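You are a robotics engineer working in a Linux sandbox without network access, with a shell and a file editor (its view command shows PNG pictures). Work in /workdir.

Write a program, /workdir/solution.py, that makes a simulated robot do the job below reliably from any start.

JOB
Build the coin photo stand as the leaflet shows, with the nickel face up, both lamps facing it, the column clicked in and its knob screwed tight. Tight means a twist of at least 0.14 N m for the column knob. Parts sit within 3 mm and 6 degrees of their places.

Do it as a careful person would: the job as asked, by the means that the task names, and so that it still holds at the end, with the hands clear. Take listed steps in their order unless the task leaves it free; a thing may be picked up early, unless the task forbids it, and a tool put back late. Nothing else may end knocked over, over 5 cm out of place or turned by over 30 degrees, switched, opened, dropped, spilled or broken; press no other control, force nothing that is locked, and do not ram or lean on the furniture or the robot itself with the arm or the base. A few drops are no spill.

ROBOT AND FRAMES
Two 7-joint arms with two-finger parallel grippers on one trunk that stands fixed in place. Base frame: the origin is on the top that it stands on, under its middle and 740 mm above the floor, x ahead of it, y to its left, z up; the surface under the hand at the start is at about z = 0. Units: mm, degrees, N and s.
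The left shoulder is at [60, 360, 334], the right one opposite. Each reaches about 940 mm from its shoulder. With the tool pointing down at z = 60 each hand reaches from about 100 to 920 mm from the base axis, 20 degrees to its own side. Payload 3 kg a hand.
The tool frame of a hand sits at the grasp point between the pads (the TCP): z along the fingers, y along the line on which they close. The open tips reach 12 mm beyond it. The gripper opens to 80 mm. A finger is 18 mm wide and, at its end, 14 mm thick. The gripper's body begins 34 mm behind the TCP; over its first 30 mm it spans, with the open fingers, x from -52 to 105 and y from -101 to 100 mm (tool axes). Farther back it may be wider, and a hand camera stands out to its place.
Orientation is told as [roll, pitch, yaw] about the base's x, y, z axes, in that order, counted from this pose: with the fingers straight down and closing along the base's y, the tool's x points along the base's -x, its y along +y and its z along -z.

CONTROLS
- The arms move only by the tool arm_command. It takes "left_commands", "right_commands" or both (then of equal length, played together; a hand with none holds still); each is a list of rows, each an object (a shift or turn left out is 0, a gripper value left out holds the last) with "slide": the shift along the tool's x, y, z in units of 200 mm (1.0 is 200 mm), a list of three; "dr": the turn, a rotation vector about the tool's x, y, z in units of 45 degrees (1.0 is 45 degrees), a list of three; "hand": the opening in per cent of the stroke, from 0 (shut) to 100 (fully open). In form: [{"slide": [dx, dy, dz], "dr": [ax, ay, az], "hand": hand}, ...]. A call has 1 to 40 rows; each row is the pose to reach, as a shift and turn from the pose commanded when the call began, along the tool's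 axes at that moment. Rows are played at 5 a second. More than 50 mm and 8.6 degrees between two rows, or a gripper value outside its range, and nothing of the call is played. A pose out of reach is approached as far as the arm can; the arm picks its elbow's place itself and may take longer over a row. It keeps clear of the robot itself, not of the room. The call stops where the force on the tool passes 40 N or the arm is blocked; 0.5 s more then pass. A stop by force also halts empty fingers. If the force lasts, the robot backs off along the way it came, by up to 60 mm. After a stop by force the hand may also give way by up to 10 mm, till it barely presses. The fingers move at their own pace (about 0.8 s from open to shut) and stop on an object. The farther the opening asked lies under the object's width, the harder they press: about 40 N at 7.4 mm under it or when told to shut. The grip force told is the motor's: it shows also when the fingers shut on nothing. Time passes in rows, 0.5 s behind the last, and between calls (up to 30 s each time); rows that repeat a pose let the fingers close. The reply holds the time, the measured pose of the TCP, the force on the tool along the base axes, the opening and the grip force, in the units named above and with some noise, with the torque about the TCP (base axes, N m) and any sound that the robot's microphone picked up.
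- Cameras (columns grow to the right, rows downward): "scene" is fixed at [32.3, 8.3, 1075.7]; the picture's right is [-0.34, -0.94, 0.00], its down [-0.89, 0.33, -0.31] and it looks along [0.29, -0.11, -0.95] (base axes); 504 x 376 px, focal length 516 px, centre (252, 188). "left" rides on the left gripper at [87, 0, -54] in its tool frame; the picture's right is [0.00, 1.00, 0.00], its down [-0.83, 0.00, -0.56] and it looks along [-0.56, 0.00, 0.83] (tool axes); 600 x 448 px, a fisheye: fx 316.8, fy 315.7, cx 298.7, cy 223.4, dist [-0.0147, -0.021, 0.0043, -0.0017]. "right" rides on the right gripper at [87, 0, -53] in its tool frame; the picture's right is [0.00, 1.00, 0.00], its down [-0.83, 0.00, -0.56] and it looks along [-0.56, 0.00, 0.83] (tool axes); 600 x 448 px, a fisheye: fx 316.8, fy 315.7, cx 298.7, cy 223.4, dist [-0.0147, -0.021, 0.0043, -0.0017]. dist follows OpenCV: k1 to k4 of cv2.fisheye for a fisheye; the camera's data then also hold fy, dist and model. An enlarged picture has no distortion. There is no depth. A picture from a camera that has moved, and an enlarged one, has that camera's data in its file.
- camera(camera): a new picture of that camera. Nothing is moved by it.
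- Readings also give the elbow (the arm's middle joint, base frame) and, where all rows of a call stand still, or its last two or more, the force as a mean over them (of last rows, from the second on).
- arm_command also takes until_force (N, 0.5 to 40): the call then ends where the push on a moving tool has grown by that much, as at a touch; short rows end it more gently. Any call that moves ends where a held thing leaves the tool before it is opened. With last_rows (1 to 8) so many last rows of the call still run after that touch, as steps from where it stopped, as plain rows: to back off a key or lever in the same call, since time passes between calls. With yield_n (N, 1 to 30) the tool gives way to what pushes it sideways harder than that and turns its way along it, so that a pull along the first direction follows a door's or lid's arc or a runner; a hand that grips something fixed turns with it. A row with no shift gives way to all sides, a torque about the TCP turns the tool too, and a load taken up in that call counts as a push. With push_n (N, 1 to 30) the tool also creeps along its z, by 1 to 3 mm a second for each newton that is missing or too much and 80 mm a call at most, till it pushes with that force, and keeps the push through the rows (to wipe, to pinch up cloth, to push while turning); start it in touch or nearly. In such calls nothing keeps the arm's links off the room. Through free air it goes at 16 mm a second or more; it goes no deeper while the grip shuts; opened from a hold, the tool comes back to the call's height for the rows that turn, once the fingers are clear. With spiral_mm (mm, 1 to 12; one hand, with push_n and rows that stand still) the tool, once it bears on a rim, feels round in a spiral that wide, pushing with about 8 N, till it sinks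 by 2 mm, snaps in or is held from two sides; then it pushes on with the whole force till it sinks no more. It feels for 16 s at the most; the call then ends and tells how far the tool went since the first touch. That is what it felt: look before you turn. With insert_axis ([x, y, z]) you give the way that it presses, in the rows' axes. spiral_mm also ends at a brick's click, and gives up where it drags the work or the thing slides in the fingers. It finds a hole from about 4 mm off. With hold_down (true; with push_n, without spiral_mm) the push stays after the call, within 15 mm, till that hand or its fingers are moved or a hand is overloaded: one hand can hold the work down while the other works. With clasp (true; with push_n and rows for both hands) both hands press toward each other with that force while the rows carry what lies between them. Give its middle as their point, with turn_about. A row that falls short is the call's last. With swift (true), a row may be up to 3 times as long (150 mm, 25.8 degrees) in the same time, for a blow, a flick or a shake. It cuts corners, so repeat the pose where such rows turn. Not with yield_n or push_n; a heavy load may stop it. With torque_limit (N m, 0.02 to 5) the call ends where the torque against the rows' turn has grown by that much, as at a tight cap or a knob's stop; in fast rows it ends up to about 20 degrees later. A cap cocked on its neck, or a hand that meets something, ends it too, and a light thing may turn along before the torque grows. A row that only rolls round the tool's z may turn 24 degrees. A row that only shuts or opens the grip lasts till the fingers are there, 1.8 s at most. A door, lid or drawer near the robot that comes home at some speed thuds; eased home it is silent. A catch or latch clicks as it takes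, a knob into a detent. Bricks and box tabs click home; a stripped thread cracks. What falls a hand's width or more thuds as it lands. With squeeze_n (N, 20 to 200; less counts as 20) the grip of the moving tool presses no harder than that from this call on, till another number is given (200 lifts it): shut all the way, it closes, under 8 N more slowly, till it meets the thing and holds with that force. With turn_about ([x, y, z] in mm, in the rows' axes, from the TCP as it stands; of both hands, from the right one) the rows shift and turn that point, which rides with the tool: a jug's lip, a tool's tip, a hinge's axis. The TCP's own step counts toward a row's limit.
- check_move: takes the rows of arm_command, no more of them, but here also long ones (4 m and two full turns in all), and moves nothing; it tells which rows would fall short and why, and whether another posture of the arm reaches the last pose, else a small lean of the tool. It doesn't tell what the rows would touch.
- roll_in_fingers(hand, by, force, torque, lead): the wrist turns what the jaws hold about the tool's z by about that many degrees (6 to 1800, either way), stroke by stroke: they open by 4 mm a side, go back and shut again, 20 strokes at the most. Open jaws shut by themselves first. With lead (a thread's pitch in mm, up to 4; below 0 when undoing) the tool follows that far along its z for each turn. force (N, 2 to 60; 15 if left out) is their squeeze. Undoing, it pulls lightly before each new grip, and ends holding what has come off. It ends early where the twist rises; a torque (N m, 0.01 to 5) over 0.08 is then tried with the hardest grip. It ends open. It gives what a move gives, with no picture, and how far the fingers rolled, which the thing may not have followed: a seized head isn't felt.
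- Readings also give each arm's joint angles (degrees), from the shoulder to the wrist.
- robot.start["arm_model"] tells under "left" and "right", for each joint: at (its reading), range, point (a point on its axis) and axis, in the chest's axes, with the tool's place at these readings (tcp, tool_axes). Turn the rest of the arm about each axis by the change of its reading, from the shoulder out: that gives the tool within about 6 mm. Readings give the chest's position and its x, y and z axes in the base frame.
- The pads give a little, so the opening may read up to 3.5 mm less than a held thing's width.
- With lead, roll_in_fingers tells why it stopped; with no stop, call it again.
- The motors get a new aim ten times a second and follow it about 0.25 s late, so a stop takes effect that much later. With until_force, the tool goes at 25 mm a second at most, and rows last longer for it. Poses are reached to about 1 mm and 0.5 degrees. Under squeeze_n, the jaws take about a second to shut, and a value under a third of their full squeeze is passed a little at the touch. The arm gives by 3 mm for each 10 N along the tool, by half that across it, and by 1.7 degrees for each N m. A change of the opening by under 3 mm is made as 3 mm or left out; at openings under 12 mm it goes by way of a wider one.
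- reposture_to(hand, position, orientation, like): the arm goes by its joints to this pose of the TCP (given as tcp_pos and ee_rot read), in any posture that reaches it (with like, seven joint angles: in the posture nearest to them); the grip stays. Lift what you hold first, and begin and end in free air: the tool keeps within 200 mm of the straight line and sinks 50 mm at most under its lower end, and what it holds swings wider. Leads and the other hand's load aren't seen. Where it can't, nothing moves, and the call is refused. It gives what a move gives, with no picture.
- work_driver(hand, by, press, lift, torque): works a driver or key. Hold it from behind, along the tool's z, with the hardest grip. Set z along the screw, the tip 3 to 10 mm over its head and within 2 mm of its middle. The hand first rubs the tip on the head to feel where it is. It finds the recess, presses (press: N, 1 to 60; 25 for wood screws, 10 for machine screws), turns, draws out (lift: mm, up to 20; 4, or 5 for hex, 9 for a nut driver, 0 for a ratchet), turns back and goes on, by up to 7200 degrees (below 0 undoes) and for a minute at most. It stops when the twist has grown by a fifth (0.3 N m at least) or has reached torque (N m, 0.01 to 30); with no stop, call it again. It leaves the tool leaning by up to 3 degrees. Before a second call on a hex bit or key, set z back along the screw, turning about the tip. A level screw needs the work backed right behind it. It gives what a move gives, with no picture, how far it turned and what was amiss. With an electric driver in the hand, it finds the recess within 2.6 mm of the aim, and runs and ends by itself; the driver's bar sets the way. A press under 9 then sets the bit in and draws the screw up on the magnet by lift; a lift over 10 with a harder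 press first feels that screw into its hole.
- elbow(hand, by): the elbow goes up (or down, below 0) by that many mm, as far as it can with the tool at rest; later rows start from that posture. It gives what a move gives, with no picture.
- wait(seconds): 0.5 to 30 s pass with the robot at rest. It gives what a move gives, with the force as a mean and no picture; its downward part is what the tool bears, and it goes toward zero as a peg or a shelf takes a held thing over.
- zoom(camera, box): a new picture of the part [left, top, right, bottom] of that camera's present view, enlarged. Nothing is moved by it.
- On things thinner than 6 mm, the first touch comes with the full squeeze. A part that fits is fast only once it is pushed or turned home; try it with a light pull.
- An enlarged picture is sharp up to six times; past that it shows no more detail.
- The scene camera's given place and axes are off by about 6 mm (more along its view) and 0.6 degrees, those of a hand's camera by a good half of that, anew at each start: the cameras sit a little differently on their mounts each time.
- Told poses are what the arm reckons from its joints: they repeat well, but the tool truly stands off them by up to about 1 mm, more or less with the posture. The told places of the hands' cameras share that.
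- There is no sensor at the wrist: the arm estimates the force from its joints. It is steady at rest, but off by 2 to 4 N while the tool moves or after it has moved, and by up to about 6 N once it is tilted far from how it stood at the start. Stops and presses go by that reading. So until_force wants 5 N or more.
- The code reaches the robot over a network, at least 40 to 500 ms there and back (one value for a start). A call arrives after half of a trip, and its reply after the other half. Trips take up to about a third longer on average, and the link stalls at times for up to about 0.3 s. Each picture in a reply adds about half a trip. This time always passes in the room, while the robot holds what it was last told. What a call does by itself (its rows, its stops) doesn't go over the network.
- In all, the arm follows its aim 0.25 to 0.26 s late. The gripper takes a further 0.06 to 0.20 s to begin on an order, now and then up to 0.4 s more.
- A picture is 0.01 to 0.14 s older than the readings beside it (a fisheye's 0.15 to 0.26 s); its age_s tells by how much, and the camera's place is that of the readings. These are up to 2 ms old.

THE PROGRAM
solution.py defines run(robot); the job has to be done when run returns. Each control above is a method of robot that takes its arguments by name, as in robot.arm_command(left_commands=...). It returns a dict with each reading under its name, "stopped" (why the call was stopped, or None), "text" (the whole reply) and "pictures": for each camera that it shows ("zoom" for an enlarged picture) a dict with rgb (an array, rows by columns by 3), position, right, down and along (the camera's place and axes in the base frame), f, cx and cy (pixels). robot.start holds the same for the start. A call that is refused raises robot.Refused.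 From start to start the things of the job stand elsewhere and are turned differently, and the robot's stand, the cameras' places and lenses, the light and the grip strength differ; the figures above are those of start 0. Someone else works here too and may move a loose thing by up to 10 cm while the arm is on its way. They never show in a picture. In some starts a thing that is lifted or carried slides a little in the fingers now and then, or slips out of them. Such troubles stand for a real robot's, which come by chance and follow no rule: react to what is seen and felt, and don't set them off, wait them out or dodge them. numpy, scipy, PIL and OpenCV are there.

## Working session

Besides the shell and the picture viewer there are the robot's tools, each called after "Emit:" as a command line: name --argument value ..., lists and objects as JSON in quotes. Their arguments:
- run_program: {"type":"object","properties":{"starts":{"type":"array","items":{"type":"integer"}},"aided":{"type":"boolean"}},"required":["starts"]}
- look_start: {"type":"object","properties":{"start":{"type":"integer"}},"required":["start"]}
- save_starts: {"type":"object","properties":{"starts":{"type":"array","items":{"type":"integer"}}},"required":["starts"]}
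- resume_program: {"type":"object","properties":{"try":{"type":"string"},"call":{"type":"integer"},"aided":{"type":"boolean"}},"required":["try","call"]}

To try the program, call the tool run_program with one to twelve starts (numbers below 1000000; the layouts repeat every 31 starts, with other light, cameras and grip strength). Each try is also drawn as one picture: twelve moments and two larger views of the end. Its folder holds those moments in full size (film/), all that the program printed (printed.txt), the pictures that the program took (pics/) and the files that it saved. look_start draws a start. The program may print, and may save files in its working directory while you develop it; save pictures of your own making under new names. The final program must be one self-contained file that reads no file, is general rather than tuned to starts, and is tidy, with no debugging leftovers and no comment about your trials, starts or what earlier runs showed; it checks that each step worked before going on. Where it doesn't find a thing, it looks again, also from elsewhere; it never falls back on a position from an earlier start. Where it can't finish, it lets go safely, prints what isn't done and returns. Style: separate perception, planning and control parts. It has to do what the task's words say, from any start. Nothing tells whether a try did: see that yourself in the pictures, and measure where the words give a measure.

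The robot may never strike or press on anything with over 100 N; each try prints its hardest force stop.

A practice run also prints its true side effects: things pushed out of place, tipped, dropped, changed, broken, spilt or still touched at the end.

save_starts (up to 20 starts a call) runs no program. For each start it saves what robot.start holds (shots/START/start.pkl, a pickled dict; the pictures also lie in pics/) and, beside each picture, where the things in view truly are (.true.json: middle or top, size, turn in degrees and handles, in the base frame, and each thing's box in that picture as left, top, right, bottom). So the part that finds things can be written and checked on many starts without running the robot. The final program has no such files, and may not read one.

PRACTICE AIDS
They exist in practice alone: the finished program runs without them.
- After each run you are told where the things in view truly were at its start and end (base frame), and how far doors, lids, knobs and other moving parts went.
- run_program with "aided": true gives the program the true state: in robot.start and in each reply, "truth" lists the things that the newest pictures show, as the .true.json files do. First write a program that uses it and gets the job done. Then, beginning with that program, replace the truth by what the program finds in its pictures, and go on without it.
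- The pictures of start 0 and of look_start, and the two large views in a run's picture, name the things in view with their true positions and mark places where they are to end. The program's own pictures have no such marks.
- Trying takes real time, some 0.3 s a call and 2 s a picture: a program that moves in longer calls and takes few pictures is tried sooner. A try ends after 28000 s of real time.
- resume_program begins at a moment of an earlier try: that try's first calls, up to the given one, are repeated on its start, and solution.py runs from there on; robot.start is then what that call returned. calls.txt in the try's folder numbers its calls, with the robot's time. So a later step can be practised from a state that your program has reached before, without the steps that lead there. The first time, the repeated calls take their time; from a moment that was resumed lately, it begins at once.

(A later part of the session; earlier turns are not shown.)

```bash
cd /workdir && cat src/b_shapes.py src/d_detect.py; ls runs | tail -15
```

```text
# ======================================================================================
# The things of the job
# ======================================================================================

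WOOD, FELT, BLACK, GREY, WHITE, RED, PLUM, BLUE = range(8)
DOWN = turn(Y, 180)


class Grip(NamedTuple):
    """A way to hold a part: from above, at a point of it, closing across a width."""
    point: tuple
    width: float
    heading: float = 0.0
    tilts: tuple = (0, 15, -15, 30, -30)
    cost: float = 0.0


@dataclass(eq=False)
class Kind:
    """A kind of thing: its shape, how it can rest and, for a part, how it is fitted."""
    name: str
    shape: Shape
    symmetry: int = 1           # in how many headings it is the same
    rests: tuple = (np.eye(4),)
    rare_rests: tuple = ()      # those that it takes only after a fall
    reversible: bool = False    # whether it is the same upside down
    grips: tuple = ()
    mark: tuple = ()            # the radius of a circle that one face shows, and which: 1 upper, -1 lower
    seats: tuple = ()           # its places in the frame of the stand's base
    entry: int = 0              # the way from the first touch down to the seat
    thread: float = 0.0         # the part of that way which it has to be screwed
    drop: float = 0.0           # how far over a seat that bears no push it is let go
    push: float = 20.0          # the most force that it is pushed home with
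    squeeze: float = 40.0
    bulk: Shape | None = None   # what to keep clear of, where that is more than the shape

    @property
    def round(self):
        return self.symmetry > 4

    @cached_property
    def paint(self):
        """Points on the faces that don't mirror, with how well each colour suits them."""
        suits = np.zeros((len(self.shape.solids), BLUE + 1))
        for row, solid in zip(suits, self.shape.solids):
            row[list(solid.colours)] = 0.6
            row[list(solid.colours[:1])] = 1
        points, owners = self.shape.skin
        painted = suits[owners].any(1)
        for index, solid in enumerate(self.shape.solids):
            painted &= (owners >= index) | (solid.distance(points) > 0.5)
        return (points[painted], suits[owners[painted]]) if painted.any() else None

    @cached_property
    def twins(self):
        """The turns about its axis after which it is the same."""
        return [turn(Z, 360 * step / self.symmetry) for step in range(self.symmetry)]


class Thing(Body):
    """A thing of the job at its place."""

    def __init__(self, kind, place):
        super().__init__(kind.shape, place)
        self.kind, self.seat = kind, None
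        self.views = []         # those that show it at this place

    @property
    def bulk(self):
        return Body(self.kind.bulk or self.shape, self.pose)

    def at(self, place):
        return Thing(self.kind, place)


ROUND = 24
UPRIGHT, ON_SIDE, ON_HEAD = np.eye(4), turn(X, 90), turn(X, 180)
STEEP = (0, *(side * tilt for tilt in (15, 30, 45, 60, 75, 90) for side in (1, -1)))

BASE = Kind("base", Shape(
    [Prism(100, 85, 0, 24, bevel=0.8, colours=(GREY, BLACK)),
     Prism(22, 22, 24, 40, 0, 55, 0.8, (GREY, BLACK))],
    [Prism(10.3, 10.3, 6, 40, 0, 55, 1.2), Prism(24.5, None, 18, 24, 0, -22, 1.0),
     Prism(4.3, 10.3, 10, 24, 66, -22, 1.0), Prism(4.3, 10.3, 10, 24, -66, -22, 1.0)], step=4))

STAGE = Kind(
    "coin stage",
    Shape([Prism(24, None, 0, 20, bevel=1.0, colours=(BLACK, GREY)),
           Prism(15.4, None, 16, 16.1, colours=(PLUM,))],
          [Prism(15.5, None, 16, 20, bevel=1.2)]),
    ROUND, (UPRIGHT,), (ON_SIDE, ON_HEAD), grips=(Grip((0, 0, 20), 48, tilts=STEEP),),
    mark=(15.5, 1), seats=(shift(0, -22, 18),), entry=6)

CAPSULE = Kind(
    "nickel capsule",
    Shape([Prism(15, None, 0, 10, bevel=0.3, colours=(WHITE, WOOD))],
          [Prism(10.5, None, 9.6, 10)], step=2),
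    ROUND, (UPRIGHT,), (ON_SIDE, ON_HEAD), grips=(Grip((0, 0, 16.6), 30, tilts=STEEP),),
    mark=(10.5, 1), seats=(shift(0, -22, 34),), entry=4, squeeze=25)

TUBE = Kind(
    "diffuser tube",
    Shape([Prism(28, None, 0, 40, colours=(WHITE, WOOD, GREY))], [Prism(24.8, None, 0, 40, bevel=1)]),
    ROUND, (UPRIGHT,), (ON_SIDE,), True, (Grip((0, 0, 30), 56, tilts=STEEP),),
    seats=(shift(0, -22, 24),), entry=14, squeeze=20)

LAMP = Kind(
    "lamp",
    Shape([Prism(18, 8, 14, 72, bevel=1.0, colours=(BLACK,)), Prism(10, 4, 0, 14),
           Prism(15, 0.2, 22, 68, 0, 8.2, colours=(WHITE, WOOD))]),
    1, (UPRIGHT, ON_SIDE, turn(X, -90), turn(Y, 90), turn(Y, -90)), (ON_HEAD,),
    grips=tuple(Grip((0, 0, 57), width, heading, STEEP)
                for width, heading in ((16, 0), (16, 180), (36, 90), (36, 270))),
    seats=(shift(66, -22, 10) @ turn(Z, 90), shift(-66, -22, 10) @ turn(Z, -90)), entry=14, push=30,
    squeeze=60)

COLUMN = Kind(
    "column", Shape([Prism(10, 10, 0, 130, bevel=0.6), Prism(2.9, None, 130, 143)]),
    4, (UPRIGHT,), (ON_SIDE,), grips=(Grip((0, 0, 116), 20, tilts=STEEP),),
    seats=(shift(0, 55, 6),), entry=34, push=30, squeeze=70)

SPACER = Kind(
    "spacer",
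    Shape([Prism(16, 16, 0, 75, colours=(BLUE, BLACK))], [Prism(10.5, 10.5, 0, 75, bevel=1.2)]),
    4, (UPRIGHT, ON_SIDE), (), True, (Grip((0, 0, 77), 32), Grip((0, 0, 61), 32, tilts=STEEP)),
    seats=(shift(0, 55, 40),), entry=96)

ARM = Kind(
    "camera arm",
    Shape([Prism(22, 60, 0, 20, colours=(RED, PLUM))],
          [Prism(10.5, 10.5, 0, 20, 0, 40, 1.0), Prism(16.8, None, 0, 20, 0, -37, 1.0)]),
    1, (UPRIGHT,), (turn(Y, 90),), True,
    tuple(Grip((0, y, 15), 44, heading, cost=cost)
          for y, cost in ((22, 0), (38, 1), (4, 1)) for heading in (90, 270)),
    seats=(shift(0, 15, 115),), entry=21)

KNOB = Kind(
    "knob",
    Shape([Prism(16.9, None, 0, 15.5, colours=(BLACK,)), Prism(16, None, 15.5, 18, colours=(BLACK,))],
          step=2),
    ROUND, (UPRIGHT,), (ON_SIDE, ON_HEAD), grips=(Grip((0, 0, 15), 34, tilts=STEEP),),
    mark=(3.3, -1), seats=(shift(0, 55, 135),), entry=14, thread=7)

CAMERA = Kind(
    "macro camera",
    Shape([Prism(16, None, 0, 45, bevel=0.6, colours=(BLACK,)),
           Prism(20, None, 45, 53, colours=(BLACK,)), Prism(20.1, None, 53, 67),
           Prism(20, None, 67, 78, colours=(BLACK,)), Prism(17, None, 78, 81, colours=(BLACK, GREY))]),
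    ROUND, (UPRIGHT, turn(X, 85)), (ON_HEAD,), grips=(Grip((0, 0, 64), 40, tilts=STEEP),),
    seats=(shift(0, -22, 89),), entry=46, drop=0.8)

STEPS = (STAGE, CAPSULE, TUBE, LAMP, LAMP, COLUMN, SPACER, ARM, KNOB, CAMERA)
FASTENED = (COLUMN, KNOB)       # these have to be clicked in or screwed down

BOARD_TOP = 8.0
COLUMN_HOLDER = shift(-65, 70, BOARD_TOP)


def board(name, a, b, holders, holes=()):
    """A parts board: felt with a wooden rim, and holders on it."""
    return Kind(name, Shape([Prism(a - 4, b - 4, 0, BOARD_TOP, colours=(FELT,)), *holders], holes, 5),
                bulk=Shape([Prism(a, b, 0, BOARD_TOP), *holders]))


STAGE_BOARD = board("stage parts board", 105, 110,
                    [Prism(16.5, 10.5, BOARD_TOP, 22.5, -50, y, colours=(WOOD,)) for y in (5, 70)])
CAMERA_BOARD = board("camera parts board", 110, 120, [Prism(17, 17, BOARD_TOP, 28, -65, 70, colours=(WOOD,))],
                     [Prism(10.8, 10.8, BOARD_TOP, 28, -65, 70)])
LEAFLET = Kind("leaflet", Shape([Prism(210, 0.5, 0, 297, colours=(WHITE, GREY))], step=8),
               rests=(turn(X, -27),), bulk=Shape([Prism(214, 88, 0, 301, 0, 84)]))
SURROUNDINGS = Kind("surroundings", Shape([Prism(100, None, 0, 20)], step=20))
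NEAREST_WALL = -490.0       # the right arm takes up the room as far as here

# The camera's post and the arms' feet, with the margin that the robot keeps round them.
ROBOT_FEET = Body(Shape([Prism(50, 45, 0, 1100), *(prism for y in (360, -360) for prism in (
    Prism(80, 98, 0, 150, -20, y), Prism(96, None, 0, 95, 60, y), Prism(83, None, 0, 400, 60, y)))]), np.eye(4))
PAD = np.array([(x, 0, z) for x in spread(-9, 9, 1) for z in spread(-8, 12, 1)])
PALM = Shape([Prism(20, 12.6, -60, -34, 0, y) for y in spread(-101, 101, 25)])
WRIST = Shape([Prism(30, 101, -100, -60), Prism(18, 18, -84, -43, 94), Prism(30, 18, -130, -64, 56),
               Prism(14, 20, -88, -45, -38), Prism(46, None, -160, -100), Prism(30, 92, -145, -100)])


def fingers(opening):
    return Shape([prism for side in (1, -1) for prism in (
        Prism(9, 7, -8, 12, 0, side * (opening / 2 + 7)),
        Prism(11, 14.5, -34, -8, 0, side * (opening / 2 + 14.5)))])


# ======================================================================================
# Perception: finding things
# ======================================================================================

FOUND = 0.42
WORK_AREA = (np.arange(100.0, 700.0, 4), np.arange(-680.0, 640.0, 4))


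def resting(kind, rotation, place, floor):
    """The pose of a thing that rests on a floor, with its centre over a place."""
    centre = transform(rotation, kind.shape.centre)
    lowest = transform(rotation, kind.shape.vertices)[:, 2].min()
    return shift(place[0] - centre[0], place[1] - centre[1], floor - lowest) @ rotation


def thin_out(count, limit):
    return np.linspace(0, count - 1, min(count, limit)).astype(int)


def headings_of(directions):
    return np.rint(np.arctan2(directions[..., 1], directions[..., 0]) * HEADINGS / np.pi).astype(int) % HEADINGS


def colour_seeds(kind, views, known, limit):
    """Places where the views agree on a patch of a thing's colours that no known thing explains."""
    colours = list({solid.colours[0] for solid in kind.shape.solids if solid.colours} - {WOOD})
    heights = ([z for z in (8.0, 20, 34, 48, 72) if z < 2 * kind.shape.radius] if kind.seats
               else [transform(kind.rests[0], kind.shape.centre)[2]])
    grid = np.stack(np.meshgrid(*WORK_AREA, heights, indexing="ij"), -1)
    explained = [ROBOT_FEET, *(thing for thing in known if thing.kind.seats or thing.kind is LEAFLET)]
    total = 0
    for view in views:
        clear = view.clear[..., 0] * ~ndimage.binary_dilation(view.covered(explained)[..., 0], iterations=3)
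        patches = as_bytes(np.sqrt(np.minimum(view.colours[..., colours].sum(2) / 255, 1)))
        layers = np.dstack([patches, view.edge_map(4).max(2) if kind.seats else clear, clear])
        total = total + view.sample(layers & clear[..., None], view.project(grid))
    patches, edges = (total[..., layer] / (total[..., 2] + 0.5) for layer in (0, 1))
    patches = patches ** 3 * edges
    for thing in known:
        near = patches > 0.02
        patches[near] *= thing.distance(grid[near]) > (5 if thing.kind is BASE else -1)
    blur = np.sort(kind.shape.high - kind.shape.low)[1] / 9
    best = ndimage.gaussian_filter(patches, (blur, blur, 0)).max(2)
    peaks = (best == ndimage.maximum_filter(best, int(2 * blur) + 1)) & (best > 0.05 * best.max())
    return grid[:, :, 0][peaks][np.argsort(-best[peaks])[:limit]]


def match(thing, view, offsets, tolerance, blockers, limit):
    """How well a thing, moved by each offset, meets a view's edges and colours; and its share in view."""
    eye, centre = view.pose[:3, 3], thing.centre
    shifts = (view.project(centre + offsets) - view.project(centre))[:, None]
    points, tangents = thing.edges(eye)
    some = thin_out(len(points), limit)
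    points, tangents = transform(thing.pose, points[some]), tangents[some] @ thing.pose[:3, :3].T
    seen = view.visible(points, blockers)
    if seen.sum() < 8:
        return np.zeros(len(offsets)), 0.0
    points, tangents = points[seen], tangents[seen]
    pixels = view.project(points)
    headings = headings_of(view.project(points + tangents) - pixels)
    reach = 2 ** round(np.log2(max(2, tolerance * view.focal[0] / length(centre - eye))))
    score = view.sample(view.edge_map(reach), pixels + shifts, headings).mean(1)
    if thing.kind.paint is not None:
        skin, paint = thing.kind.paint
        some = thin_out(len(skin), 2 * limit)
        skin, paint = transform(thing.pose, skin[some]), paint[some]
        shown = view.visible(skin, (thing, *blockers))
        inside = view.sample(view.colours, view.project(skin[shown]) + shifts)
        inside = (inside * paint[shown]).sum((1, 2)) / (shown.sum() + 1e-6)
        across = 1.6 * tolerance * unit(cross(points - eye, tangents))
        halo = np.concatenate([points + across, points - across])
        halo = halo[~thing.hides(2 * halo - eye, eye, 0)]
        outside = view.sample(view.colours, view.project(halo) + shifts, thing.shape.solids[0].colours[0])
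        score = score * (0.15 + inside) * (1 - outside.sum(1) / (len(halo) + 1))
    return score, seen.mean()


def rate(thing, views, blockers, offsets=np.zeros((1, 3)), tolerance=2.5, limit=200):
    scores, shares = zip(*(match(thing, view, offsets, tolerance, blockers, limit) for view in views))
    return np.square(shares) @ np.array(scores) / (np.square(shares).sum() + 0.1)


def best_views(kind, place, views, count):
    """The wide views that show the most of a thing's surroundings, from nearest."""
    around = place * (1, 1, 0) + 0.6 * kind.shape.radius * np.array([X, -X, Y, -Y, Z, 0 * Z])
    worth = {view: view.visible(around).mean() ** 2 / length(view.pose[:3, 3] - place)
             for view in views if view.distortion is not None}
    return [view for view in sorted(worth, key=worth.get, reverse=True)[:count] if worth[view]]


def slide(things, views, tolerance, steps):
    """Each thing with its score, shifted over the table to where it fits best."""
    offsets = tolerance * np.array([(x, y, 0) for x in range(-steps, steps + 1)
                                    for y in range(-steps, steps + 1)])
    scores = [rate(thing, views, (), offsets, tolerance, 50) for thing in things]
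    return [(score.max(), thing.at(pose(offsets[score.argmax()]) @ thing.pose))
            for score, thing in zip(scores, things)]


def trials(kind, rest, seed, tolerance, floor):
    """A thing at a seed in all the headings that can be told apart."""
    upright = abs(rest[2, 2]) > 0.999
    reach = length(((kind.shape.vertices - kind.shape.centre) @ rest[:3, :3].T)[:, :2]).max()
    span = 360 / kind.symmetry if upright else 180 if kind.reversible and kind.symmetry > 1 else 360
    headings = [0] if upright and kind.round else spread(0, span, 150 * tolerance / reach)
    return [Thing(kind, resting(kind, turn(Z, heading) @ rest, seed, floor)) for heading in headings]


def ranked(scored):
    return sorted(scored, key=lambda entry: -entry[0])


def search(kind, views, known, seeds, rests, count=1):
    """The things of a kind near these seeds that fit the views best, each with its score."""
    tolerance = np.clip(kind.shape.radius / 14, 3, 12)
    if kind is BASE:
        known = [other for other in known if other.seat is None]
    blockers = [other for other in known if other.shape.high[2] > 30]
    guesses, fitted, chosen = [], [], []
    for seed in seeds:
        near = best_views(kind, seed, views, 3)
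        on_base = any(other.kind is BASE and other.distance(seed * (1, 1, 0) + 12 * Z) < 0 for other in known)
        floor = 0 if not kind.seats else BASE.shape.solids[0].z1 if on_base else BOARD_TOP / 2
        for rest in rests if near else ():
            guesses += ranked(slide(trials(kind, rest, seed, tolerance, floor), near, tolerance, 8))[:3]
    for _, thing in ranked(guesses)[:8 * count]:
        near = best_views(kind, thing.centre, views, 5)
        if not near:
            continue
        if tolerance > 5:
            turned = [thing.at(about(thing.centre, turn(Z, by)) @ thing.pose) for by in range(-8, 9, 2)]
            thing = ranked(slide(turned, near, 4, round(tolerance / 2)))[0][1]
        lean, rise = (8, 4) if kind.seats else (0.1, 0.3)
        fit_pose(thing, near, (3, 1.8, 1), thing.pose, (20, 20, rise, lean, lean, 20), blockers)
        thing.views = near
        if not overlaps(thing, known):
            fitted.append((rate(thing, near, blockers)[0], thing))
    for score, thing in ranked(fitted):
        if len(chosen) < count and not overlaps(thing, [other for _, other in chosen]):
            chosen.append((score, thing))
    return chosen


def find(kind, views, known, count=1, hints=()):
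    """The things of a kind that the views show, each with its score; fewer if some don't show."""
    if kind is COLUMN:
        seeds = [(thing.pose @ COLUMN_HOLDER)[:3, 3] for thing in known if thing.kind is CAMERA_BOARD]
        seeds += [hint + 45 * (x * X + y * Y) for hint in hints for x in range(-2, 3) for y in range(-2, 3)]
    elif kind is LEAFLET:       # its colour also fills the space behind it
        seeds = [seed - nearer * X for seed in colour_seeds(kind, views, known, 3) for nearer in (130, 50, 210)]
    else:
        seeds = [*hints, *colour_seeds(kind, views, known, 14)]
    usual, likely = 8 if kind.round else 2 + count, kind.rests + kind.rare_rests * bool(hints)
    found = []
    for some, rests in ((seeds[:usual], likely), (seeds[usual:], kind.rests), (seeds, kind.rare_rests)):
        if len(found) < count:
            others = [*known, *(thing for _, thing in found)]
            found += [(score, thing) for score, thing in search(kind, views, others, some, rests, count)
                      if score > FOUND]
    return ranked(found)[:count]


def overlaps(thing, others):
    """Whether a good part of a thing lies inside others, or the other way round."""
    def buried(one, other):
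        return np.mean(other.distance(transform(one.pose, one.shape.skin[0])) < 0) > 0.25
    return any(buried(thing, other) and other.kind.seats or other.bulk.distance(thing.centre) < -1.5
               or other.kind.seats and buried(other, thing) for other in others)


def find_wall(views):
    """How far the room is free toward the wall on the right, by the line in which that meets the table."""
    line = np.stack(np.meshgrid(np.arange(180.0, 740, 8), np.arange(NEAREST_WALL - 10, -900, -3), [0]), -1)[:, :, 0]
    shown = count = 0
    for view in views:
        pixels = view.project(line)
        seen = view.sample(view.clear, pixels, 0)
        shown += (seen * view.sample(view.edge_map(4), pixels, headings_of(view.project(line + X) - pixels))).sum(1)
        count += seen.sum(1)
    score = shown / (count + 10)
    return line[score.argmax(), 0, 1] + 10 if score.max() > 0.45 else NEAREST_WALL
048_start21
048_start22
048_start23
048_start24
048_start25
049_start23
049_start25
049_start56
049_start87
050_start118
050_start141
050_start149
050_start25
050_start54
050_start56
```

```bash
cd /workdir && ls runs/050_start25 && cat runs/050_start25/printed.txt | cut -c1-200 | head -60; grep -n "plan\|SETBACK\|==" runs/050_start25/log.txt | cut -c1-220 | tail -70
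```

```text
calls.txt
film
film.png
log.txt
pics
pics.pkl
printed.txt
solution.py
world.pkl
Trying again: the diffuser tube is not where it was.
Trying again: the fingers met something.
Trying again: the arm finds no way there.
Trying again: the arm falls short.
Trying again: the arm finds no way there.
Trying again: the macro camera is not where it was.
Trying again: the macro camera is not where it was.
Trying again: the macro camera is not where it was.
Trying again: the macro camera is not where it was.
Trying again: the macro camera is not where it was.
Trying again: the macro camera is not where it was.
Trying again: the macro camera is not where it was.
Stopped: a part can't be found. Not done: macro camera.
65:   # == coin stage 0
74:   # plan [280.11 311.65  18.02] [-0. -0.  1.] right 0.01 3.05 0.04 seat
105:   # == nickel capsule 0
110:   # plan [282.48 386.12  13.15] [-0. -0.  1.] right 15.0 7.27 15.0 [ 550. -320.    0.]
137:   # == nickel capsule 1
141:   # plan [ 552.43 -320.45    4.96] [0. 0. 1.] right 0.0 4.11 0.1 seat
173:   # == diffuser tube 0
178:   # plan [394.4  296.46  28.  ] [0. 0. 1.] right 0.02 1.14 0.1 seat
190:   # SETBACK the diffuser tube is not where it was
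191:   # == diffuser tube 1
205:   # plan [349.49 215.13  20.58] [0. 0. 1.] right 0.02 1.12 0.1 seat
235:   # == lamp 0
244:   # plan [435.24 453.79  43.77] [-0.  0.  1.] left 0.01 1.15 0.07 seat
279:   # == lamp 0
284:   # plan [330.8  434.27  44.27] [0. 0. 1.] left 15.0 8.43 15.01 seat
331:   # == column 0
340:   # plan [ 405.56 -106.15   79.63] [-0.  0.  1.] right 0.02 1.36 0.06 seat
373:   # == spacer 0
380:   # plan [ 317.47 -254.41   46.39] [ 0. -0.  1.] right 30.0 9.02 30.04 seat
416:   # == camera arm 0
421:   # plan [ 318.35 -154.98   18.25] [0. 0. 1.] right 0.01 4.15 0.01 seat
454:   # == knob 0
466:   # plan [ 203.52 -196.46   19.58] [-0.12  0.07  0.99] right 7.75 7.55 0.03 seat
480:   # SETBACK the fingers met something
481:   # == knob 1
483:   # plan [ 202.94 -195.22   14.54] [-0.33 -0.01  0.94] right 16.66 15.22 0.03 seat
485:   # SETBACK the arm finds no way there
486:   # == knob 2
488:   # plan [ 202.94 -195.22   14.54] [-0.33 -0.01  0.94] right 9.34 15.46 0.03 seat
540:   # == macro camera 0
547:   # plan [ 154.25 -136.3    19.08] [-1.   -0.    0.09] right 5.44 14.72 5.0 [ 255.06 -359.83   16.  ]
557:   # SETBACK the arm falls short
558:   # == macro camera 1
571:   # plan [ 152.74 -137.72   20.11] [-1.   -0.02  0.09] left 15.79 25.07 5.0 [584.94 299.83  16.  ]
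573:   # SETBACK the arm finds no way there
574:   # == macro camera 2
578:   # plan [ 152.6  -137.4    20.04] [-1.   -0.01  0.09] left 5.03 8.04 5.0 [ 290.   -420.35   16.  ]
605:   # == macro camera 3
610:   # plan [ 290.22 -379.91   19.08] [0.   1.   0.09] left 39.98 9.44 45.0 [550. 320.   0.]
627:   # SETBACK the macro camera is not where it was
628:   # == macro camera 4
644:   # plan [637.1  294.89  19.16] [ 0.94 -0.34  0.09] left 45.0 DRAG [22.5  38.97  0.  ]
657:   # == macro camera 5
663:   # SETBACK the macro camera is not where it was
664:   # == macro camera 6
684:   # plan [640.83 301.3   18.98] [ 0.92 -0.39  0.09] left 51.78 18.68 50.0 [ 322.16 -355.63   16.  ]
696:   # SETBACK the macro camera is not where it was
697:   # == macro camera 7
719:   # plan [637.11 273.38  19.17] [ 0.89 -0.45  0.09] left 52.0 DRAG [ 0. 65.  0.]
731:   # == macro camera 8
738:   # SETBACK the macro camera is not where it was
739:   # == macro camera 9
755:   # plan [625.99 279.94  19.37] [ 0.86 -0.51  0.09] left 52.0 DRAG [ 0. 65.  0.]
768:   # == macro camera 10
775:   # SETBACK the macro camera is not where it was
776:   # == macro camera 11
789:   # plan [608.07 269.25  19.47] [ 0.77 -0.63  0.09] left 57.0 DRAG [ 0. 65.  0.]
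803:   # == macro camera 12
809:   # SETBACK the macro camera is not where it was
810:   # == macro camera 13
824:   # plan [595.51 280.18  18.89] [ 0.72 -0.69  0.09] left 51.78 15.33 50.0 [578.07 348.98  16.  ]
848:   # == macro camera 14
855:   # plan [548.38 322.72  19.13] [-0.71 -0.7   0.09] left 15.8 9.71 5.0 [584.94 299.83  16.  ]
880:   # == macro camera 15
884:   # plan [549.44 316.6   19.2 ] [-0.87  0.49  0.09] left 39.98 10.98 45.0 [550. 320.   0.]
900:   # SETBACK the macro camera is not where it was
901:   # == macro camera 16
```

```bash
cd /workdir && cat dev/tail.py dev/vw.py dev/final.py build.sh; cat dev/pl.py
```

```text
# ---------------- development hooks ----------------
import time as _time, pickle as _pickle, traceback as _tb, os as _os, re as _re
np.set_printoptions(suppress=True, precision=2, linewidth=220)
_log = open("log.txt", "w")
def note(*words):
    print("   #", *[round(float(w), 2) if isinstance(w, (float, np.floating)) else w for w in words], file=_log, flush=True)
class _Spy:
    def __init__(s, robot): s.r = robot; s.start = robot.start; s.Refused = robot.Refused; s.n = 0; s.pics = []; s.last = robot.start
    def __getattr__(s, name):
        def call(**k):
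            s.n += 1
            try: r = getattr(s.r, name)(**k)
            except s.r.Refused as e:
                print(s.n, name, "REFUSED", e, {a: np.round(b).tolist() for a, b in k.items() if a in ("position", "orientation", "like", "box")}, file=_log, flush=True); raise
            if name in ("camera", "zoom"):
                p = list(r["pictures"].values())[0]; h = k["camera"]
                q = {**p, "rgb": cv2.imencode(".png", p["rgb"])[1]}
                s.pics.append((s.n, h, name, q, {x: s.last[h + "_" + x] for x in ("tcp_pos", "ee_rot", "gripper_width")},
                               [(t.kind.name, t.pose.copy(), t.seat is not None) for t in _B[0].world.things], _B[0].arms[h].mount_error.copy(), r.get("truth")))
                if name == "camera": print(s.n, "camera", file=_log)
                return r
            if name == "check_move":
                print(s.n, "   # check", r["text"][:300], file=_log); return r
            s.last = r
            h = k.get("hand") or ("left" if "left_commands" in k else "right" if "right_commands" in k else None)
            if h:
                o = {a: (len(b) if a.endswith("commands") else np.round(b, 2).tolist()) for a, b in k.items() if a not in ("hand", "position", "orientation", "like", "insert_axis")}
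                o = " ".join("%s=%s" % (a[-8:], b) for a, b in o.items())
                extra = " ".join(l for l in r["text"].split("\n") if not _re.match(r"(left.joints|right.joints|left_|right_|time|chest|head pan|It is shown|truth|stopped in row.*changed by as much)", l))[:600]
                dq = "dq%.0f" % np.abs(np.array(k["like"]) - r[h + "_joint angles"]).max() if "like" in k else ""
                print(s.n, "t%.0f" % r["time"], name[:4], h[0], o, np.array(r[h + "_tcp_pos"]), np.round(r[h + "_ee_rot"]), *(["q", str(np.round(r[h + "_joint angles"]).astype(int).tolist()).replace(" ", "")] if "like" in k or "steer" in [f.name for f in _tb.extract_stack()] else []), "w", r[h + "_gripper_width"], "g", r[h + "_grip_force"], "F", np.array(r[h + "_force"]), "M", np.array(r[h + "_torque"]), dq, "STOP" if r["stopped"] else "", extra, file=_log, flush=True)
            return r
        return call
_B = []
_init = Scout.__init__
def _spy_init(self, robot): _B.append(self); _init(self, robot)
Scout.__init__ = _spy_init
_run = run
def run(robot):
    spy = _Spy(robot); t = _time.time()
    try: _run(spy)
    except Exception: _tb.print_exc(file=_log); print("CRASH", _tb.format_exc()[-120:])
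    note("real time", _time.time() - t, "cpu", _time.process_time())
    _pickle.dump(spy.pics, open("pics.pkl", "wb"))
    _pickle.dump(([(t.kind.name, t.pose, t.seat) for t in _B[0].world.things], _B[0].world.wall, _B[0].world.postures), open("world.pkl", "wb"))
from common import *
K={k.name:k for k in NAMES.values()}
def rundir(r): return glob.glob(f'/workdir/runs/{r}*')[0] if '_' not in r else f'/workdir/runs/{r}'
def load(r): return pickle.load(open(rundir(r)+'/pics.pkl','rb'))
def toolof(d): return pose(d['tcp_pos'],Rotation.from_euler('xyz',d['ee_rot'],degrees=True).as_matrix())@DOWN
def view_of(e):
    n,h,name,q,d,things,E,truth=e; T=toolof(d)
    v=View({**q,'rgb':cv2.imdecode(q['rgb'],-1)},E,[Body(fingers(d['gripper_width']),T),Body(PALM,T)]); v.tool=T; v.n=n; v.hand=h
    return v,[Thing(K[k],p) for k,p,s in things]
if __name__=='__main__':
    P={e[0]:e for e in load(sys.argv[1])}; ims=[]; raw='raw' in sys.argv
    for n in [int(a) for a in sys.argv[2:] if a.isdigit()]:
        v,th=view_of(P[n]); im=v.rgb.copy() if raw else draw(v,th,th)
        if im.shape[0]!=600: im=np.pad(im,((0,600-im.shape[0]),(0,0),(0,0)))
        cv2.putText(im,str(n),(5,20),0,.7,(255,255,0),2); ims.append(im)
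    sheet(ims,min(3,len(ims)),(600,600) if len(ims)<4 else (500,500),'m.png')
def world_at_end(r):
    th,wall,post=pickle.load(open(rundir(r)+'/world.pkl','rb')); w=World(); w.unexplored=[]; w.wall=wall; w.postures=post
    for k,p,s in th:
        t=Thing(K[k],p); t.seat=None if s is None else min(t.kind.seats,key=lambda x:np.abs(x-s).sum()); w.things.append(t)
    return w
import re,glob,ast,builtins,collections
s=''.join(open(f).read() for f in sorted(glob.glob('/workdir/src/*.py')))
s=s.replace('def note(*words):\n    pass\n\n\n','')
s=''.join(l for l in s.splitlines(True) if not l.lstrip().startswith('note('))
s=re.sub(r'\n{4,}','\n\n\n',s)
open('/workdir/dev/final_solution.py','w').write(s)
t=ast.parse(s)
for i,l in enumerate(s.splitlines(),1):
    if len(l)>120 or l!=l.rstrip(): print('line',i,len(l))
loads=collections.Counter(n.id for n in ast.walk(t) if isinstance(n,ast.Name) and isinstance(n.ctx,ast.Load))
attrs=collections.Counter(n.attr for n in ast.walk(t) if isinstance(n,ast.Attribute) and isinstance(n.ctx,ast.Load))
defs=set()
for n in ast.walk(t):
    if isinstance(n,(ast.FunctionDef,ast.ClassDef)):
        defs.add(n.name)
        if not loads[n.name] and not attrs[n.name] and not n.name.startswith('__'): print('unused def',n.name)
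    if isinstance(n,ast.alias):
        defs.add(n.asname or n.name)
        if not loads[n.asname or n.name]: print('unused import',n.name)
    if isinstance(n,ast.Name) and isinstance(n.ctx,ast.Store):
        defs.add(n.id)
        if not loads[n.id] and not attrs[n.id] and n.id!='_': print('unused name',n.id)
    if isinstance(n,ast.arg): defs.add(n.arg)
    if isinstance(n,ast.ExceptHandler) and n.name: defs.add(n.name)
    if isinstance(n,ast.Attribute) and isinstance(n.ctx,ast.Store) and not attrs[n.attr]: print('unused attr',n.attr)
    if isinstance(n,ast.FunctionDef):
        used={m.id for m in ast.walk(n) if isinstance(m,ast.Name) and isinstance(m.ctx,ast.Load)}
        for v in {m.id for m in ast.walk(n) if isinstance(m,ast.Name) and isinstance(m.ctx,ast.Store)}|{a.arg for a in n.args.args}:
            if v not in used and v not in('_','self'): print('unused local',n.name,v)
print('undefined',[k for k in loads if k not in defs and not hasattr(builtins,k)], len(s.splitlines()),'lines')
#!/bin/sh
cd /workdir; cat src/*.py > dev/sol.py; cat dev/sol.py dev/tail.py > solution.py
from common import *
K={k.name:k for k in NAMES.values()}
def plan_route(*a): return Router(*a).plan()
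def world_of(s):
    w=World(); w.unexplored=[]; w.things=[Thing(K[n],p) for n,p in pickle.load(open(f'world{s}.pkl','rb'))]
    w.wall=min(-585,w.the(CAMERA_BOARD).centre[1]-355)
    for t in w.things:
        if t.kind.seats: unroll(t)
        if is_flat(t): t.pose=settled(t)
    return w
def dry(w,s):
    out=[]; T0=time.time(); q={h:PARKED for h in SIDES}
    for k in STEPS:
        part=next(t for t in w.things if t.kind is k and t.seat is None)
        for it in range(4):
            t0=time.time(); tr=plan_transfer(w,part,EITHER); t1=time.time()-t0
            if tr is None:
                o=in_the_way(w,part); tr=o and plan_moving(w,o,EITHER)
                if tr: out.append(f'CLEAR {o.kind.name} c{tr.cost:.0f} {time.time()-t0:.0f}s'); o.pose=settled(o.at(tr.goal)); continue
            if tr is None: out.append(f'!!{k.name} NONE {part.centre.round()} {part.pose[:3,2].round(1)} {t1:.0f}s'); part.seat=[x for x in k.seats if not any(t.seat is x for t in w.things)][0]; part.pose=w.seat_pose(part.seat); break
            if isinstance(tr,Drag): out.append(f'DRAG {k.name} {tr.way.round()} {t1:.0f}s'); part.pose=pose(tr.way)@part.pose; continue
            h=tr.pick.side; looks=plan_look(w,h,q[h],part); fl=''
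            pre=posture_near(h,pose(30*way_out(tr.pick.tool))@tr.pick.tool,tr.pick.posture)
            if not looks: fl+='!!nolook'
            else:
                r=plan_route(h,q[h],looks[0][1],80,None,w.obstacles(h)); fl+='!!' if r is None else str(len(r)-1)
                r=plan_route(h,looks[0][1],pre,tr.pick.opening,None,w.obstacles(h)); fl+='!!' if r is None else str(len(r)-1)
            a=posture_near(h,raised(tr.pick.tool,60),tr.pick.posture); b=posture_near(h,raised(tr.place.tool,(k.entry if tr.seat is not None else 0)+25),tr.place.posture)
            r=plan_route(h,a,b,tr.hold.width,Body(k.shape,inverse(tr.hold.tool)),w.obstacles(h,part)); fl+='!!' if r is None else str(len(r)-1)
            q={x:PARKED for x in SIDES}; q[h]=posture_near(h,raised(tr.place.tool,120),tr.place.posture)
            if q[h] is None: q[h]=b
            out.append(f"{k.name.split()[-1][:4]}{'' if tr.seat is not None else '>'+str(tr.goal[:2,3].round())} {h[0]} c{tr.cost:.0f} t{angle_between(tr.pick.tool[:3,2],-Z):.0f}/{angle_between(tr.place.tool[:3,2],-Z):.0f} r{fl} {t1:.0f}+{time.time()-t0-t1:.0f}s")
            part.pose=tr.goal if tr.seat is not None else settled(part.at(tr.goal)); part.seat=tr.seat
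            if tr.seat is not None: break
    print(s,'%.0fs'%(time.time()-T0),' | '.join(out),flush=True)
if __name__=='__main__':
    for s in map(int,sys.argv[1:]): dry(world_of(s),s)
```

```bash
cd /workdir && sed -n 605,630p runs/050_start25/log.txt | cut -c1-330; echo ...; sed -n 880,903p runs/050_start25/log.txt | cut -c1-330
```

```text
   # == macro camera 3
606 t1019 repo l  [ 293.7 -365.3  103.5] [  3.  -5. 150.] q [58,58,21,64,-14,62,-134] w 52.8 g 0.0 F [-1.8  0.3  0.7] M [-0.28  0.    0.1 ] dq1  
607 t1021 repo l  [ 300.9 -373.8  132.9] [  -0.  -12. -150.] q [58,55,18,66,-3,58,-80] w 52.8 g 0.1 F [-0.8 -1.3 -0.3] M [-0.15  0.03  0.02] dq0  
609 camera
   # inspect 0.73 [ 0.22  0.09 -0.15]
   # plan [ 290.22 -379.91   19.08] [0.   1.   0.09] left 39.98 9.44 45.0 [550. 320.   0.]
611 t1025 arm_ l commands=1 [ 301.  -373.9  133. ] [  -0.  -12. -150.] w 52.8 g 0.0 F [-0.8 -1.3 -0.2] M [-0.15  0.05  0.02]   
612 t1027 repo l  [ 323.2 -374.4  103.5] [ 19.   9. 154.] q [50,53,23,84,-18,27,-132] w 52.8 g 0.1 F [-1.6  1.   3.1] M [ 0.04 -0.1   0.11] dq3  
613 t1029 repo l  [ 290.9 -355.9  111.7] [ 0. 40. 90.] q [45,50,26,101,-26,-4,-187] w 52.8 g 0.0 F [-0.2  3.2  0.5] M [-0.26 -0.04 -0.14] dq0  
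614 t1030 repo l  [ 289.8 -356.5   51.4] [ 0. 40. 90.] q [49,57,22,97,-28,-7,-186] w 52.8 g 0.1 F [0.1 4.6 1.7] M [-0.23  0.08  0.01] dq1  
616 camera
   # inspect 0.81 [ 0.28  0.4  -0.02]
618 t1033 arm_ l commands=1 [ 291.  -356.5   46.9] [ 0. 40. 90.] w 52.8 g 0.0 F [-1.8  4.1  1.3] M [-0.27 -0.07  0.16]   
619 t1034 arm_ l commands=5 il_force=10 [ 291.2 -355.9   21.7] [ 0. 40. 90.] w 52.8 g 0.1 F [0.9 2.2 1.2] M [0.04 0.35 0.  ]   
620 t1036 arm_ l commands=4 queeze_n=40.0 [ 291.2 -355.9   21.9] [ 0. 40. 90.] w 39.4 g 26.2 F [0.7 1.9 1.5] M [0.04 0.32 0.01]   
621 t1038 arm_ l commands=6 [ 291.4 -355.7   51.5] [ 0. 40. 90.] w 39.4 g 25.8 F [-0.8  1.6 -1.7] M [-0.29  0.2  -0.24]   
622 t1039 arm_ l commands=1 [ 290.7 -355.9   81.6] [ 0. 40. 90.] w 39.4 g 26.1 F [-0.3  1.  -2.1] M [-0.23  0.17 -0.22]   
623 t1041 repo l  [ 479.6 -195.   197.1] [ -6.  23. 113.] q [35,28,18,111,-22,20,-177] w 39.1 g 25.7 F [-1.1  1.  -1.7] M [-0.29  0.07  0.11] dq3  
624 t1042 repo l  [541.2  36.7 315.5] [ -7.  11. 143.] q [25,1,11,123,-10,45,-174] w 39.1 g 25.5 F [-0.4  0.2 -1.4] M [-0.01  0.02  0.2 ] dq3  
625 t1044 repo l  [458.  230.7 394. ] [  0.   0. 172.] q [17,-25,1,135,0,70,-170] w 39.1 g 25.9 F [ 0.2 -0.6 -0.3] M [-0.14  0.05 -0.05] dq1  
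626 t1046 repo l  [550.1 321.4 302.7] [  -0.  -45. -135.] q [-14,14,8,107,25,97,-146] w 39.1 g 25.8 F [-2.  -0.5  0.2] M [-0.04 -0.1  -0.04] dq0  
627 t1047 repo l  [560.7 321.9 192.4] [   0.  -46. -135.] q [-14,24,9,109,24,86,-150] w 0.0 g 18.7 F [0.3 2.1 0.5] M [-0.17  0.07  0.1 ] dq11 STOP heard: thud stopped (left hand): the held thing left the tool; the commanded pose is now the measured one
   # SETBACK the macro camera is not where it was
   # == macro camera 4
628 t1049 arm_ l commands=1 [562.  321.9 194.9] [   0.  -46. -136.] w 30.0 g 0.1 F [0.8 2.8 0.7] M [-0.29 -0.05 -0.07]   
629 t1051 arm_ l commands=8 [561.6 322.  235.2] [   0.  -46. -135.] w 30.0 g 0.0 F [-0.5  1.6 -0.2] M [-0.21  0.1  -0.07]   
...
   # == macro camera 15
887 t1606 repo l  [540.3 325.  134. ] [  0. -12. -30.] q [-6,8,11,148,15,14,-40] w 53.0 g 0.0 F [-1.4  0.1  0.5] M [-0.07 -0.11  0.07] dq0  
889 camera
   # inspect 0.72 [-0.57 -3.4  -0.03]
   # plan [549.44 316.6   19.2 ] [-0.87  0.49  0.09] left 39.98 10.98 45.0 [550. 320.   0.]
891 t1610 arm_ l commands=1 [540.2 324.9 133.6] [  0. -12. -30.] w 53.0 g 0.2 F [-1.3  0.   0.6] M [-0.05 -0.1   0.07]   
892 t1612 repo l  [535.  336.9 124.1] [-20.  -4.  30.] q [-3,9,8,146,52,16,-16] w 53.0 g 0.0 F [1.2 1.4 1.5] M [-0.2   0.33  0.04] dq2  
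893 t1615 repo l  [528.2 336.9 115.4] [-24.  20.  85.] q [2,10,4,145,90,17,8] w 53.0 g 0.0 F [0.1 1.3 1.3] M [0.03 0.36 0.15] dq2  
894 t1616 repo l  [528.7 328.1 110.7] [  0.  40. 151.] q [8,11,-2,144,127,20,33] w 53.0 g 0.1 F [-0.8  4.1  1.9] M [-0.17  0.18  0.08] dq1  
895 t1617 repo l  [529.1 328.5  50.9] [  0.  40. 151.] q [8,21,-4,140,136,25,22] w 53.0 g 0.0 F [0.  1.7 1. ] M [-0.05  0.28  0.08] dq2  
897 camera
   # inspect 0.83 [-0.32  0.29  0.  ]
899 t1620 arm_ l commands=1 [529.1 328.7  46.5] [  0.  40. 151.] w 53.0 g 0.0 F [0.5 1.5 1. ] M [-0.11  0.3  -0.03]   
900 t1622 arm_ l commands=5 il_force=10 [529.1 328.3  21.6] [  0.  40. 151.] w 53.0 g 0.0 F [0.2 2.  3.7] M [-0.07  0.5   0.16]   
901 t1623 arm_ l commands=4 queeze_n=40.0 [529.  328.3  21.6] [  0.  40. 151.] w 39.1 g 25.3 F [0.3 2.  3.8] M [-0.06  0.5   0.17]   
902 t1625 arm_ l commands=6 [528.4 328.3  51.4] [  0.  40. 151.] w 39.1 g 25.8 F [1.5 2.4 0.7] M [-0.13  0.37 -0.21]   
903 t1626 arm_ l commands=1 [528.5 328.3  81. ] [  0.  40. 151.] w 39.1 g 26.1 F [ 1.1  2.4 -0.6] M [-0.21  0.21 -0.15]   
904 t1628 repo l  [528.5 327.8 211.8] [  0.  40. 150.] q [9,-6,-1,150,98,14,65] w 39.1 g 25.8 F [-0.6  2.3 -1.6] M [-0.16  0.18 -0.07] dq3  
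905 t1632 repo l  [548.9 271.6 330.3] [-38.   1.  31.] q [6,-15,-2,142,49,42,1] w 39.1 g 26.2 F [ 0.2  2.7 -1.4] M [-0.15  0.18 -0.16] dq0  
906 t1634 repo l  [477.8 364.  394.3] [ -0.   0. -63.] q [2,-25,-2,135,-1,70,-63] w 0.0 g 19.3 F [1.6 0.9 2.1] M [-0.22  0.18 -0.03] dq2 STOP heard: thud stopped (left hand): the held thing left the tool; the commanded pose is now the measured one
   # SETBACK the macro camera is not where it was
   # == macro camera 16
907 t1635 arm_ l commands=1 [477.9 364.  394.3] [ -0.   0. -63.] w 30.0 g 0.0 F [1.6 0.9 2.1] M [-0.21  0.17 -0.03]   
908 t1638 arm_ l commands=8 [477.5 363.9 433.7] [ -0.   0. -62.] w 30.0 g 0.0 F [-1.   0.8  0.6] M [-0.26  0.03  0.07]   
```

```bash
cd /workdir && for f in runs/04[4-9]*/log.txt runs/050*/log.txt; do awk -v f=$f '/== macro camera/{m=1} m&&/# plan|SETBACK/{print substr(f,6,14), $0}' $f; done | cut -c1-170 | grep -v "050_start25" | awk '{ if ($0 !~ /\[-?0\. +-?0\. +1\.\]/) print }' | head -70
```

```text
044_start96/lo    # plan [ 513.4  -430.17   18.8 ] [1.   0.02 0.09] right 42.1 11.86 45.0 [ 550. -420.    0.]
044_start96/lo    # plan [ 551.02 -420.47   40.29] [ 0. -0.  1.] right 15.01 4.78 15.0 seat
045_start3101/    # plan [ 335.12 -324.3    48.93] [ 0. -0.  1.] left 0.01 1.33 0.01 seat
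045_start3105/    # plan [ 522.7  -325.54   19.13] [0.99 0.06 0.09] right 40.0 8.96 45.0 [ 570. -260.    0.]
047_start3114/    # plan [ 339.02 -408.93   18.79] [-0.1  -0.99  0.09] right 17.82 26.91 75.0 [ 550. -220.    0.]
047_start3118/    # plan [ 347.55 -454.51   19.18] [ 0.03 -1.    0.09] right 17.81 24.02 75.0 [ 550. -340.    0.]
049_start87/lo    # plan [ 152.93 -136.46   18.41] [-1.   -0.    0.09] right 5.01 14.73 5.0 [ 255.06 -359.83   16.  ]
049_start87/lo    # SETBACK the macro camera is not where it was
049_start87/lo    # plan [ 503.28 -285.49   18.92] [0.8  0.6  0.09] right 9.99 10.36 10.0 [ 269.83 -414.94   16.  ]
049_start87/lo    # SETBACK the macro camera is not where it was
049_start87/lo    # plan [ 519.15 -377.14   18.89] [0.52 0.85 0.09] right 24.99 22.86 60.0 [ 290. -380.    0.]
050_start118/l    # plan [ 151.39 -136.37   20.19] [-1.    0.    0.09] right 5.0 14.82 5.0 [ 255.06 -359.83   16.  ]
050_start118/l    # plan [ 293.74 -381.47   19.25] [ 0.86 -0.5   0.09] right 42.1 17.87 45.0 [ 290. -380.    0.]
050_start149/l    # plan [ 152.86 -136.55   18.16] [-1.    0.    0.09] right 5.01 14.74 5.0 [ 255.06 -359.83   16.  ]
050_start149/l    # plan [ 288.53 -380.17   18.9 ] [ 0.86 -0.5   0.09] right 42.09 17.92 45.0 [ 290. -380.    0.]
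050_start56/lo    # plan [ 152.35 -137.06   18.53] [-1.   -0.    0.09] right 5.0 14.74 5.0 [ 255.06 -359.83   16.  ]
050_start56/lo    # plan [ 289.78 -380.83   18.89] [ 0.86 -0.5   0.09] right 42.09 18.2 45.0 [ 290. -380.    0.]
050_start56/lo    # SETBACK the macro camera is not where it was
```

```bash
cd /workdir && for f in runs/*/log.txt; do awk -v f=$f '/# == /{s=$3" "$4} /# plan/{p=$0} /left the tool/{g=prev; sub(/.* w /,"w ",g); sub(/ F .*/,"",g); print substr(f,6,14), s, "|", p, "|", g, "|", $1,$3} /^[0-9]+ t/{prev=$0}' $f; done | tr -s ' ' | cut -c1-200
```

```text
023_start0/log knob 0 | # plan left 13.8 tilts 45.0 45.0 [ 550. -280. 0.] | w 32.3 g 39.6 | 473 arm_
023_start0/log knob 8 | # plan right 2.09 tilts 1.46 0.04 seat | w 32.0 g 39.9 | 1042 repo
024_start14/lo macro camera | # plan right 14.52 tilts 17.81 74.98 seat | w 38.7 g 39.2 | 475 repo
024_start4/log camera arm | # plan left 20.17 tilts 44.9 45.0 [550. 120. 20.] | w 45.0 g 42.3 | 408 repo
025_start8/log SPOIL nickel | | w 28.4 g 23.5 | 124 repo
026_start0/log macro camera | # plan [ 326.17 -432.06 48.67] [0. 0. 1.] left 15.02 5.04 15.06 seat | w 39.4 g 40.1 | 700 repo
026_start13/lo nickel capsule | # plan [305.72 312.49 13.15] [ 0. -0. 1.] right 15.0 9.07 15.0 [ 550. -180. 0.] | w 28.4 g 21.9 | 132 repo
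029_start43/lo diffuser tube | # plan [329.61 121.29 28.66] [ 0. -0. 1.] right 0.0 0.94 0.03 seat | w 55.5 g 19.2 | 187 arm_
033_start66/lo coin stage | # plan [274.98 39.85 18.39] [-0. -0. 1.] left 0.01 3.12 0.01 seat | w 46.4 g 36.7 | 89 arm_
033_start66/lo lamp 1 | # plan [570.86 121.62 35.8 ] [0. 0. 1.] left 0.01 0.77 0.0 seat | w 36.0 g 36.7 | 261 arm_
034_start46/lo lamp 0 | # plan [ 425.73 -419.88 7.8 ] [-1. -0. 0.] right 0.01 15.01 0.0 [ 570. -264. 8.] | w 35.5 g 28.9 | 334 arm_
034_start62/lo knob 1 | # plan [ 550.07 -279.69 9.05] [ 0. -0. 1.] right 0.0 3.1 0.01 seat | w 32.5 g 33.3 | 516 arm_
040_start16/lo camera arm | # plan [ 389.85 -203.86 14.11] [0. 0.19 0.98] left 0.78 8.51 0.03 seat | w 46.0 g 28.7 | 435 repo
040_start18/lo spacer 0 | # plan [ 420.69 -304.69 45.69] [-0. -0. 1.] left 0.01 3.76 0.06 seat | w 31.2 g 25.2 | 465 arm_
040_start18/lo macro camera | # plan [ 550.8 -339.29 40.37] [-0. -0. 1.] right 0.01 1.13 0.0 seat | w 39.8 g 25.2 | 634 arm_
040_start18/lo macro camera | # plan [ 551.55 -339.77 40.35] [-0. -0. 1.] right 0.01 1.13 0.0 seat | w 39.8 g 25.3 | 698 repo
040_start18/lo macro camera | # plan [ 620.3 -309.01 19.6 ] [ 0.98 -0.15 0.09] right 31.14 13.94 10.0 [ 590.35 -340. 16. ] | w 39.0 g 24.8 | 726 arm_
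040_start19/lo knob 1 | # plan [550.39 300.15 9.07] [ 0. -0. 1.] left 0.0 3.24 0.04 seat | w 32.5 g 40.1 | 574 repo
042_start16/lo nickel capsule | # plan [549.18 159.75 5.07] [-0. -0. 1.] right 0.0 4.66 0.03 seat | w 28.5 g 22.6 | 209 repo
042_start16/lo macro camera | # plan [ 233.64 -258.98 48.67] [0. 0. 1.] left 0.02 1.4 0.0 seat | w 40.0 g 29.3 | 606 arm_
042_start47/lo knob 0 | # plan [ 239.49 -412.94 17.07] [ 0. -0. 1.] left 30.0 9.64 30.0 [550. 160. 0.] | w 32.5 g 37.4 | 487 repo
042_start48/lo nickel capsule | # plan [275.5 431.4 13.09] [0. 0. 1.] left 15.0 12.51 15.0 [ 430. -360. 0.] | w 28.5 g 22.5 | 138 repo
042_start48/lo lamp 1 | # plan [ 551.33 -300.54 35.96] [ 0. -0. 1.] right 0.01 0.96 0.04 seat | w 16.0 g 31.6 | 417 arm_
042_start48/lo lamp 2 | # plan [ 550.44 -302.5 36.61] [-0. 0. 1.] right 0.02 0.94 0.04 seat | w 34.7 g 32.7 | 448 arm_
042_start50/lo column 0 | # plan [ 404.88 -255.28 79.39] [-0. -0. 1.] left 0.01 1.56 0.03 seat | w 20.3 g 0.1 | 408 arm_
044_start106/l coin stage | # plan [229.36 267.14 18.31] [ 0. -0. 1.] right 0.01 2.97 0.09 seat | w 47.0 g 25.9 | 95 repo
044_start48/lo diffuser tube | # plan [392.38 314.01 28.41] [-0. -0. 1.] right 0.01 1.14 0.03 seat | w 56.2 g 0.1 | 211 repo
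044_start48/lo spacer 0 | # plan [ 415.51 -233.08 46.22] [-0. 0. 1.] right 0.02 4.18 0.02 seat | w 31.2 g 31.9 | 443 repo
045_start3100/ knob 0 | # plan [ 258.48 -388.77 17.09] [ 0. -0. 1.] left 45.0 15.95 45.0 [ 550. -280. 0.] | w 30.7 g 26.0 | 476 arm_
045_start3106/ lamp 1 | # plan [550.7 179.59 17.81] [-0.85 -0.53 0. ] left 0.01 8.11 0.0 [549.8 144. 18. ] | w 16.0 g 44.5 | 255 repo
046_start3108/ camera arm | # plan [ 318.29 -129.77 17.87] [-0. 0. 1.] left 0.02 1.86 0.03 seat | w 44.0 g 31.8 | 370 arm_
047_start3114/ nickel capsule | # plan [ 550.28 -320.42 5.03] [-0. 0. 1.] right 0.0 3.98 0.01 seat | w 28.5 g 21.5 | 168 arm_
049_start87/lo knob 0 | # plan [ 204.65 -196.01 14.19] [-0.32 -0.01 0.95] left 8.95 18.67 0.01 seat | w 34.8 g 28.2 | 455 repo
049_start87/lo macro camera | # plan [ 152.93 -136.46 18.41] [-1. -0. 0.09] right 5.01 14.73 5.0 [ 255.06 -359.83 16. ] | w 38.9 g 27.7 | 552 repo
049_start87/lo macro camera | # plan [ 503.28 -285.49 18.92] [0.8 0.6 0.09] right 9.99 10.36 10.0 [ 269.83 -414.94 16. ] | w 39.2 g 28.2 | 590 arm_
050_start25/lo diffuser tube | # plan [394.4 296.46 28. ] [0. 0. 1.] right 0.02 1.14 0.1 seat | w 55.2 g 17.5 | 197 repo
050_start25/lo macro camera | # plan [ 290.22 -379.91 19.08] [0. 1. 0.09] left 39.98 9.44 45.0 [550. 320. 0.] | w 39.1 g 25.8 | 627 repo
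050_start25/lo macro camera | # plan [640.83 301.3 18.98] [ 0.92 -0.39 0.09] left 51.78 18.68 50.0 [ 322.16 -355.63 16. ] | w 38.9 g 26.2 | 698 arm_
050_start25/lo macro camera | # plan [549.44 316.6 19.2 ] [-0.87 0.49 0.09] left 39.98 10.98 45.0 [550. 320. 0.] | w 39.1 g 26.2 | 906 repo
050_start56/lo nickel capsule | # plan [ 551.09 -320.66 4.87] [-0. 0. 1.] right 0.0 4.15 0.05 seat | w 28.4 g 23.1 | 159 repo
050_start56/lo macro camera | # plan [ 289.78 -380.83 18.89] [ 0.86 -0.5 0.09] right 42.09 18.2 45.0 [ 290. -380. 0.] | w 38.9 g 29.0 | 706 arm_
```

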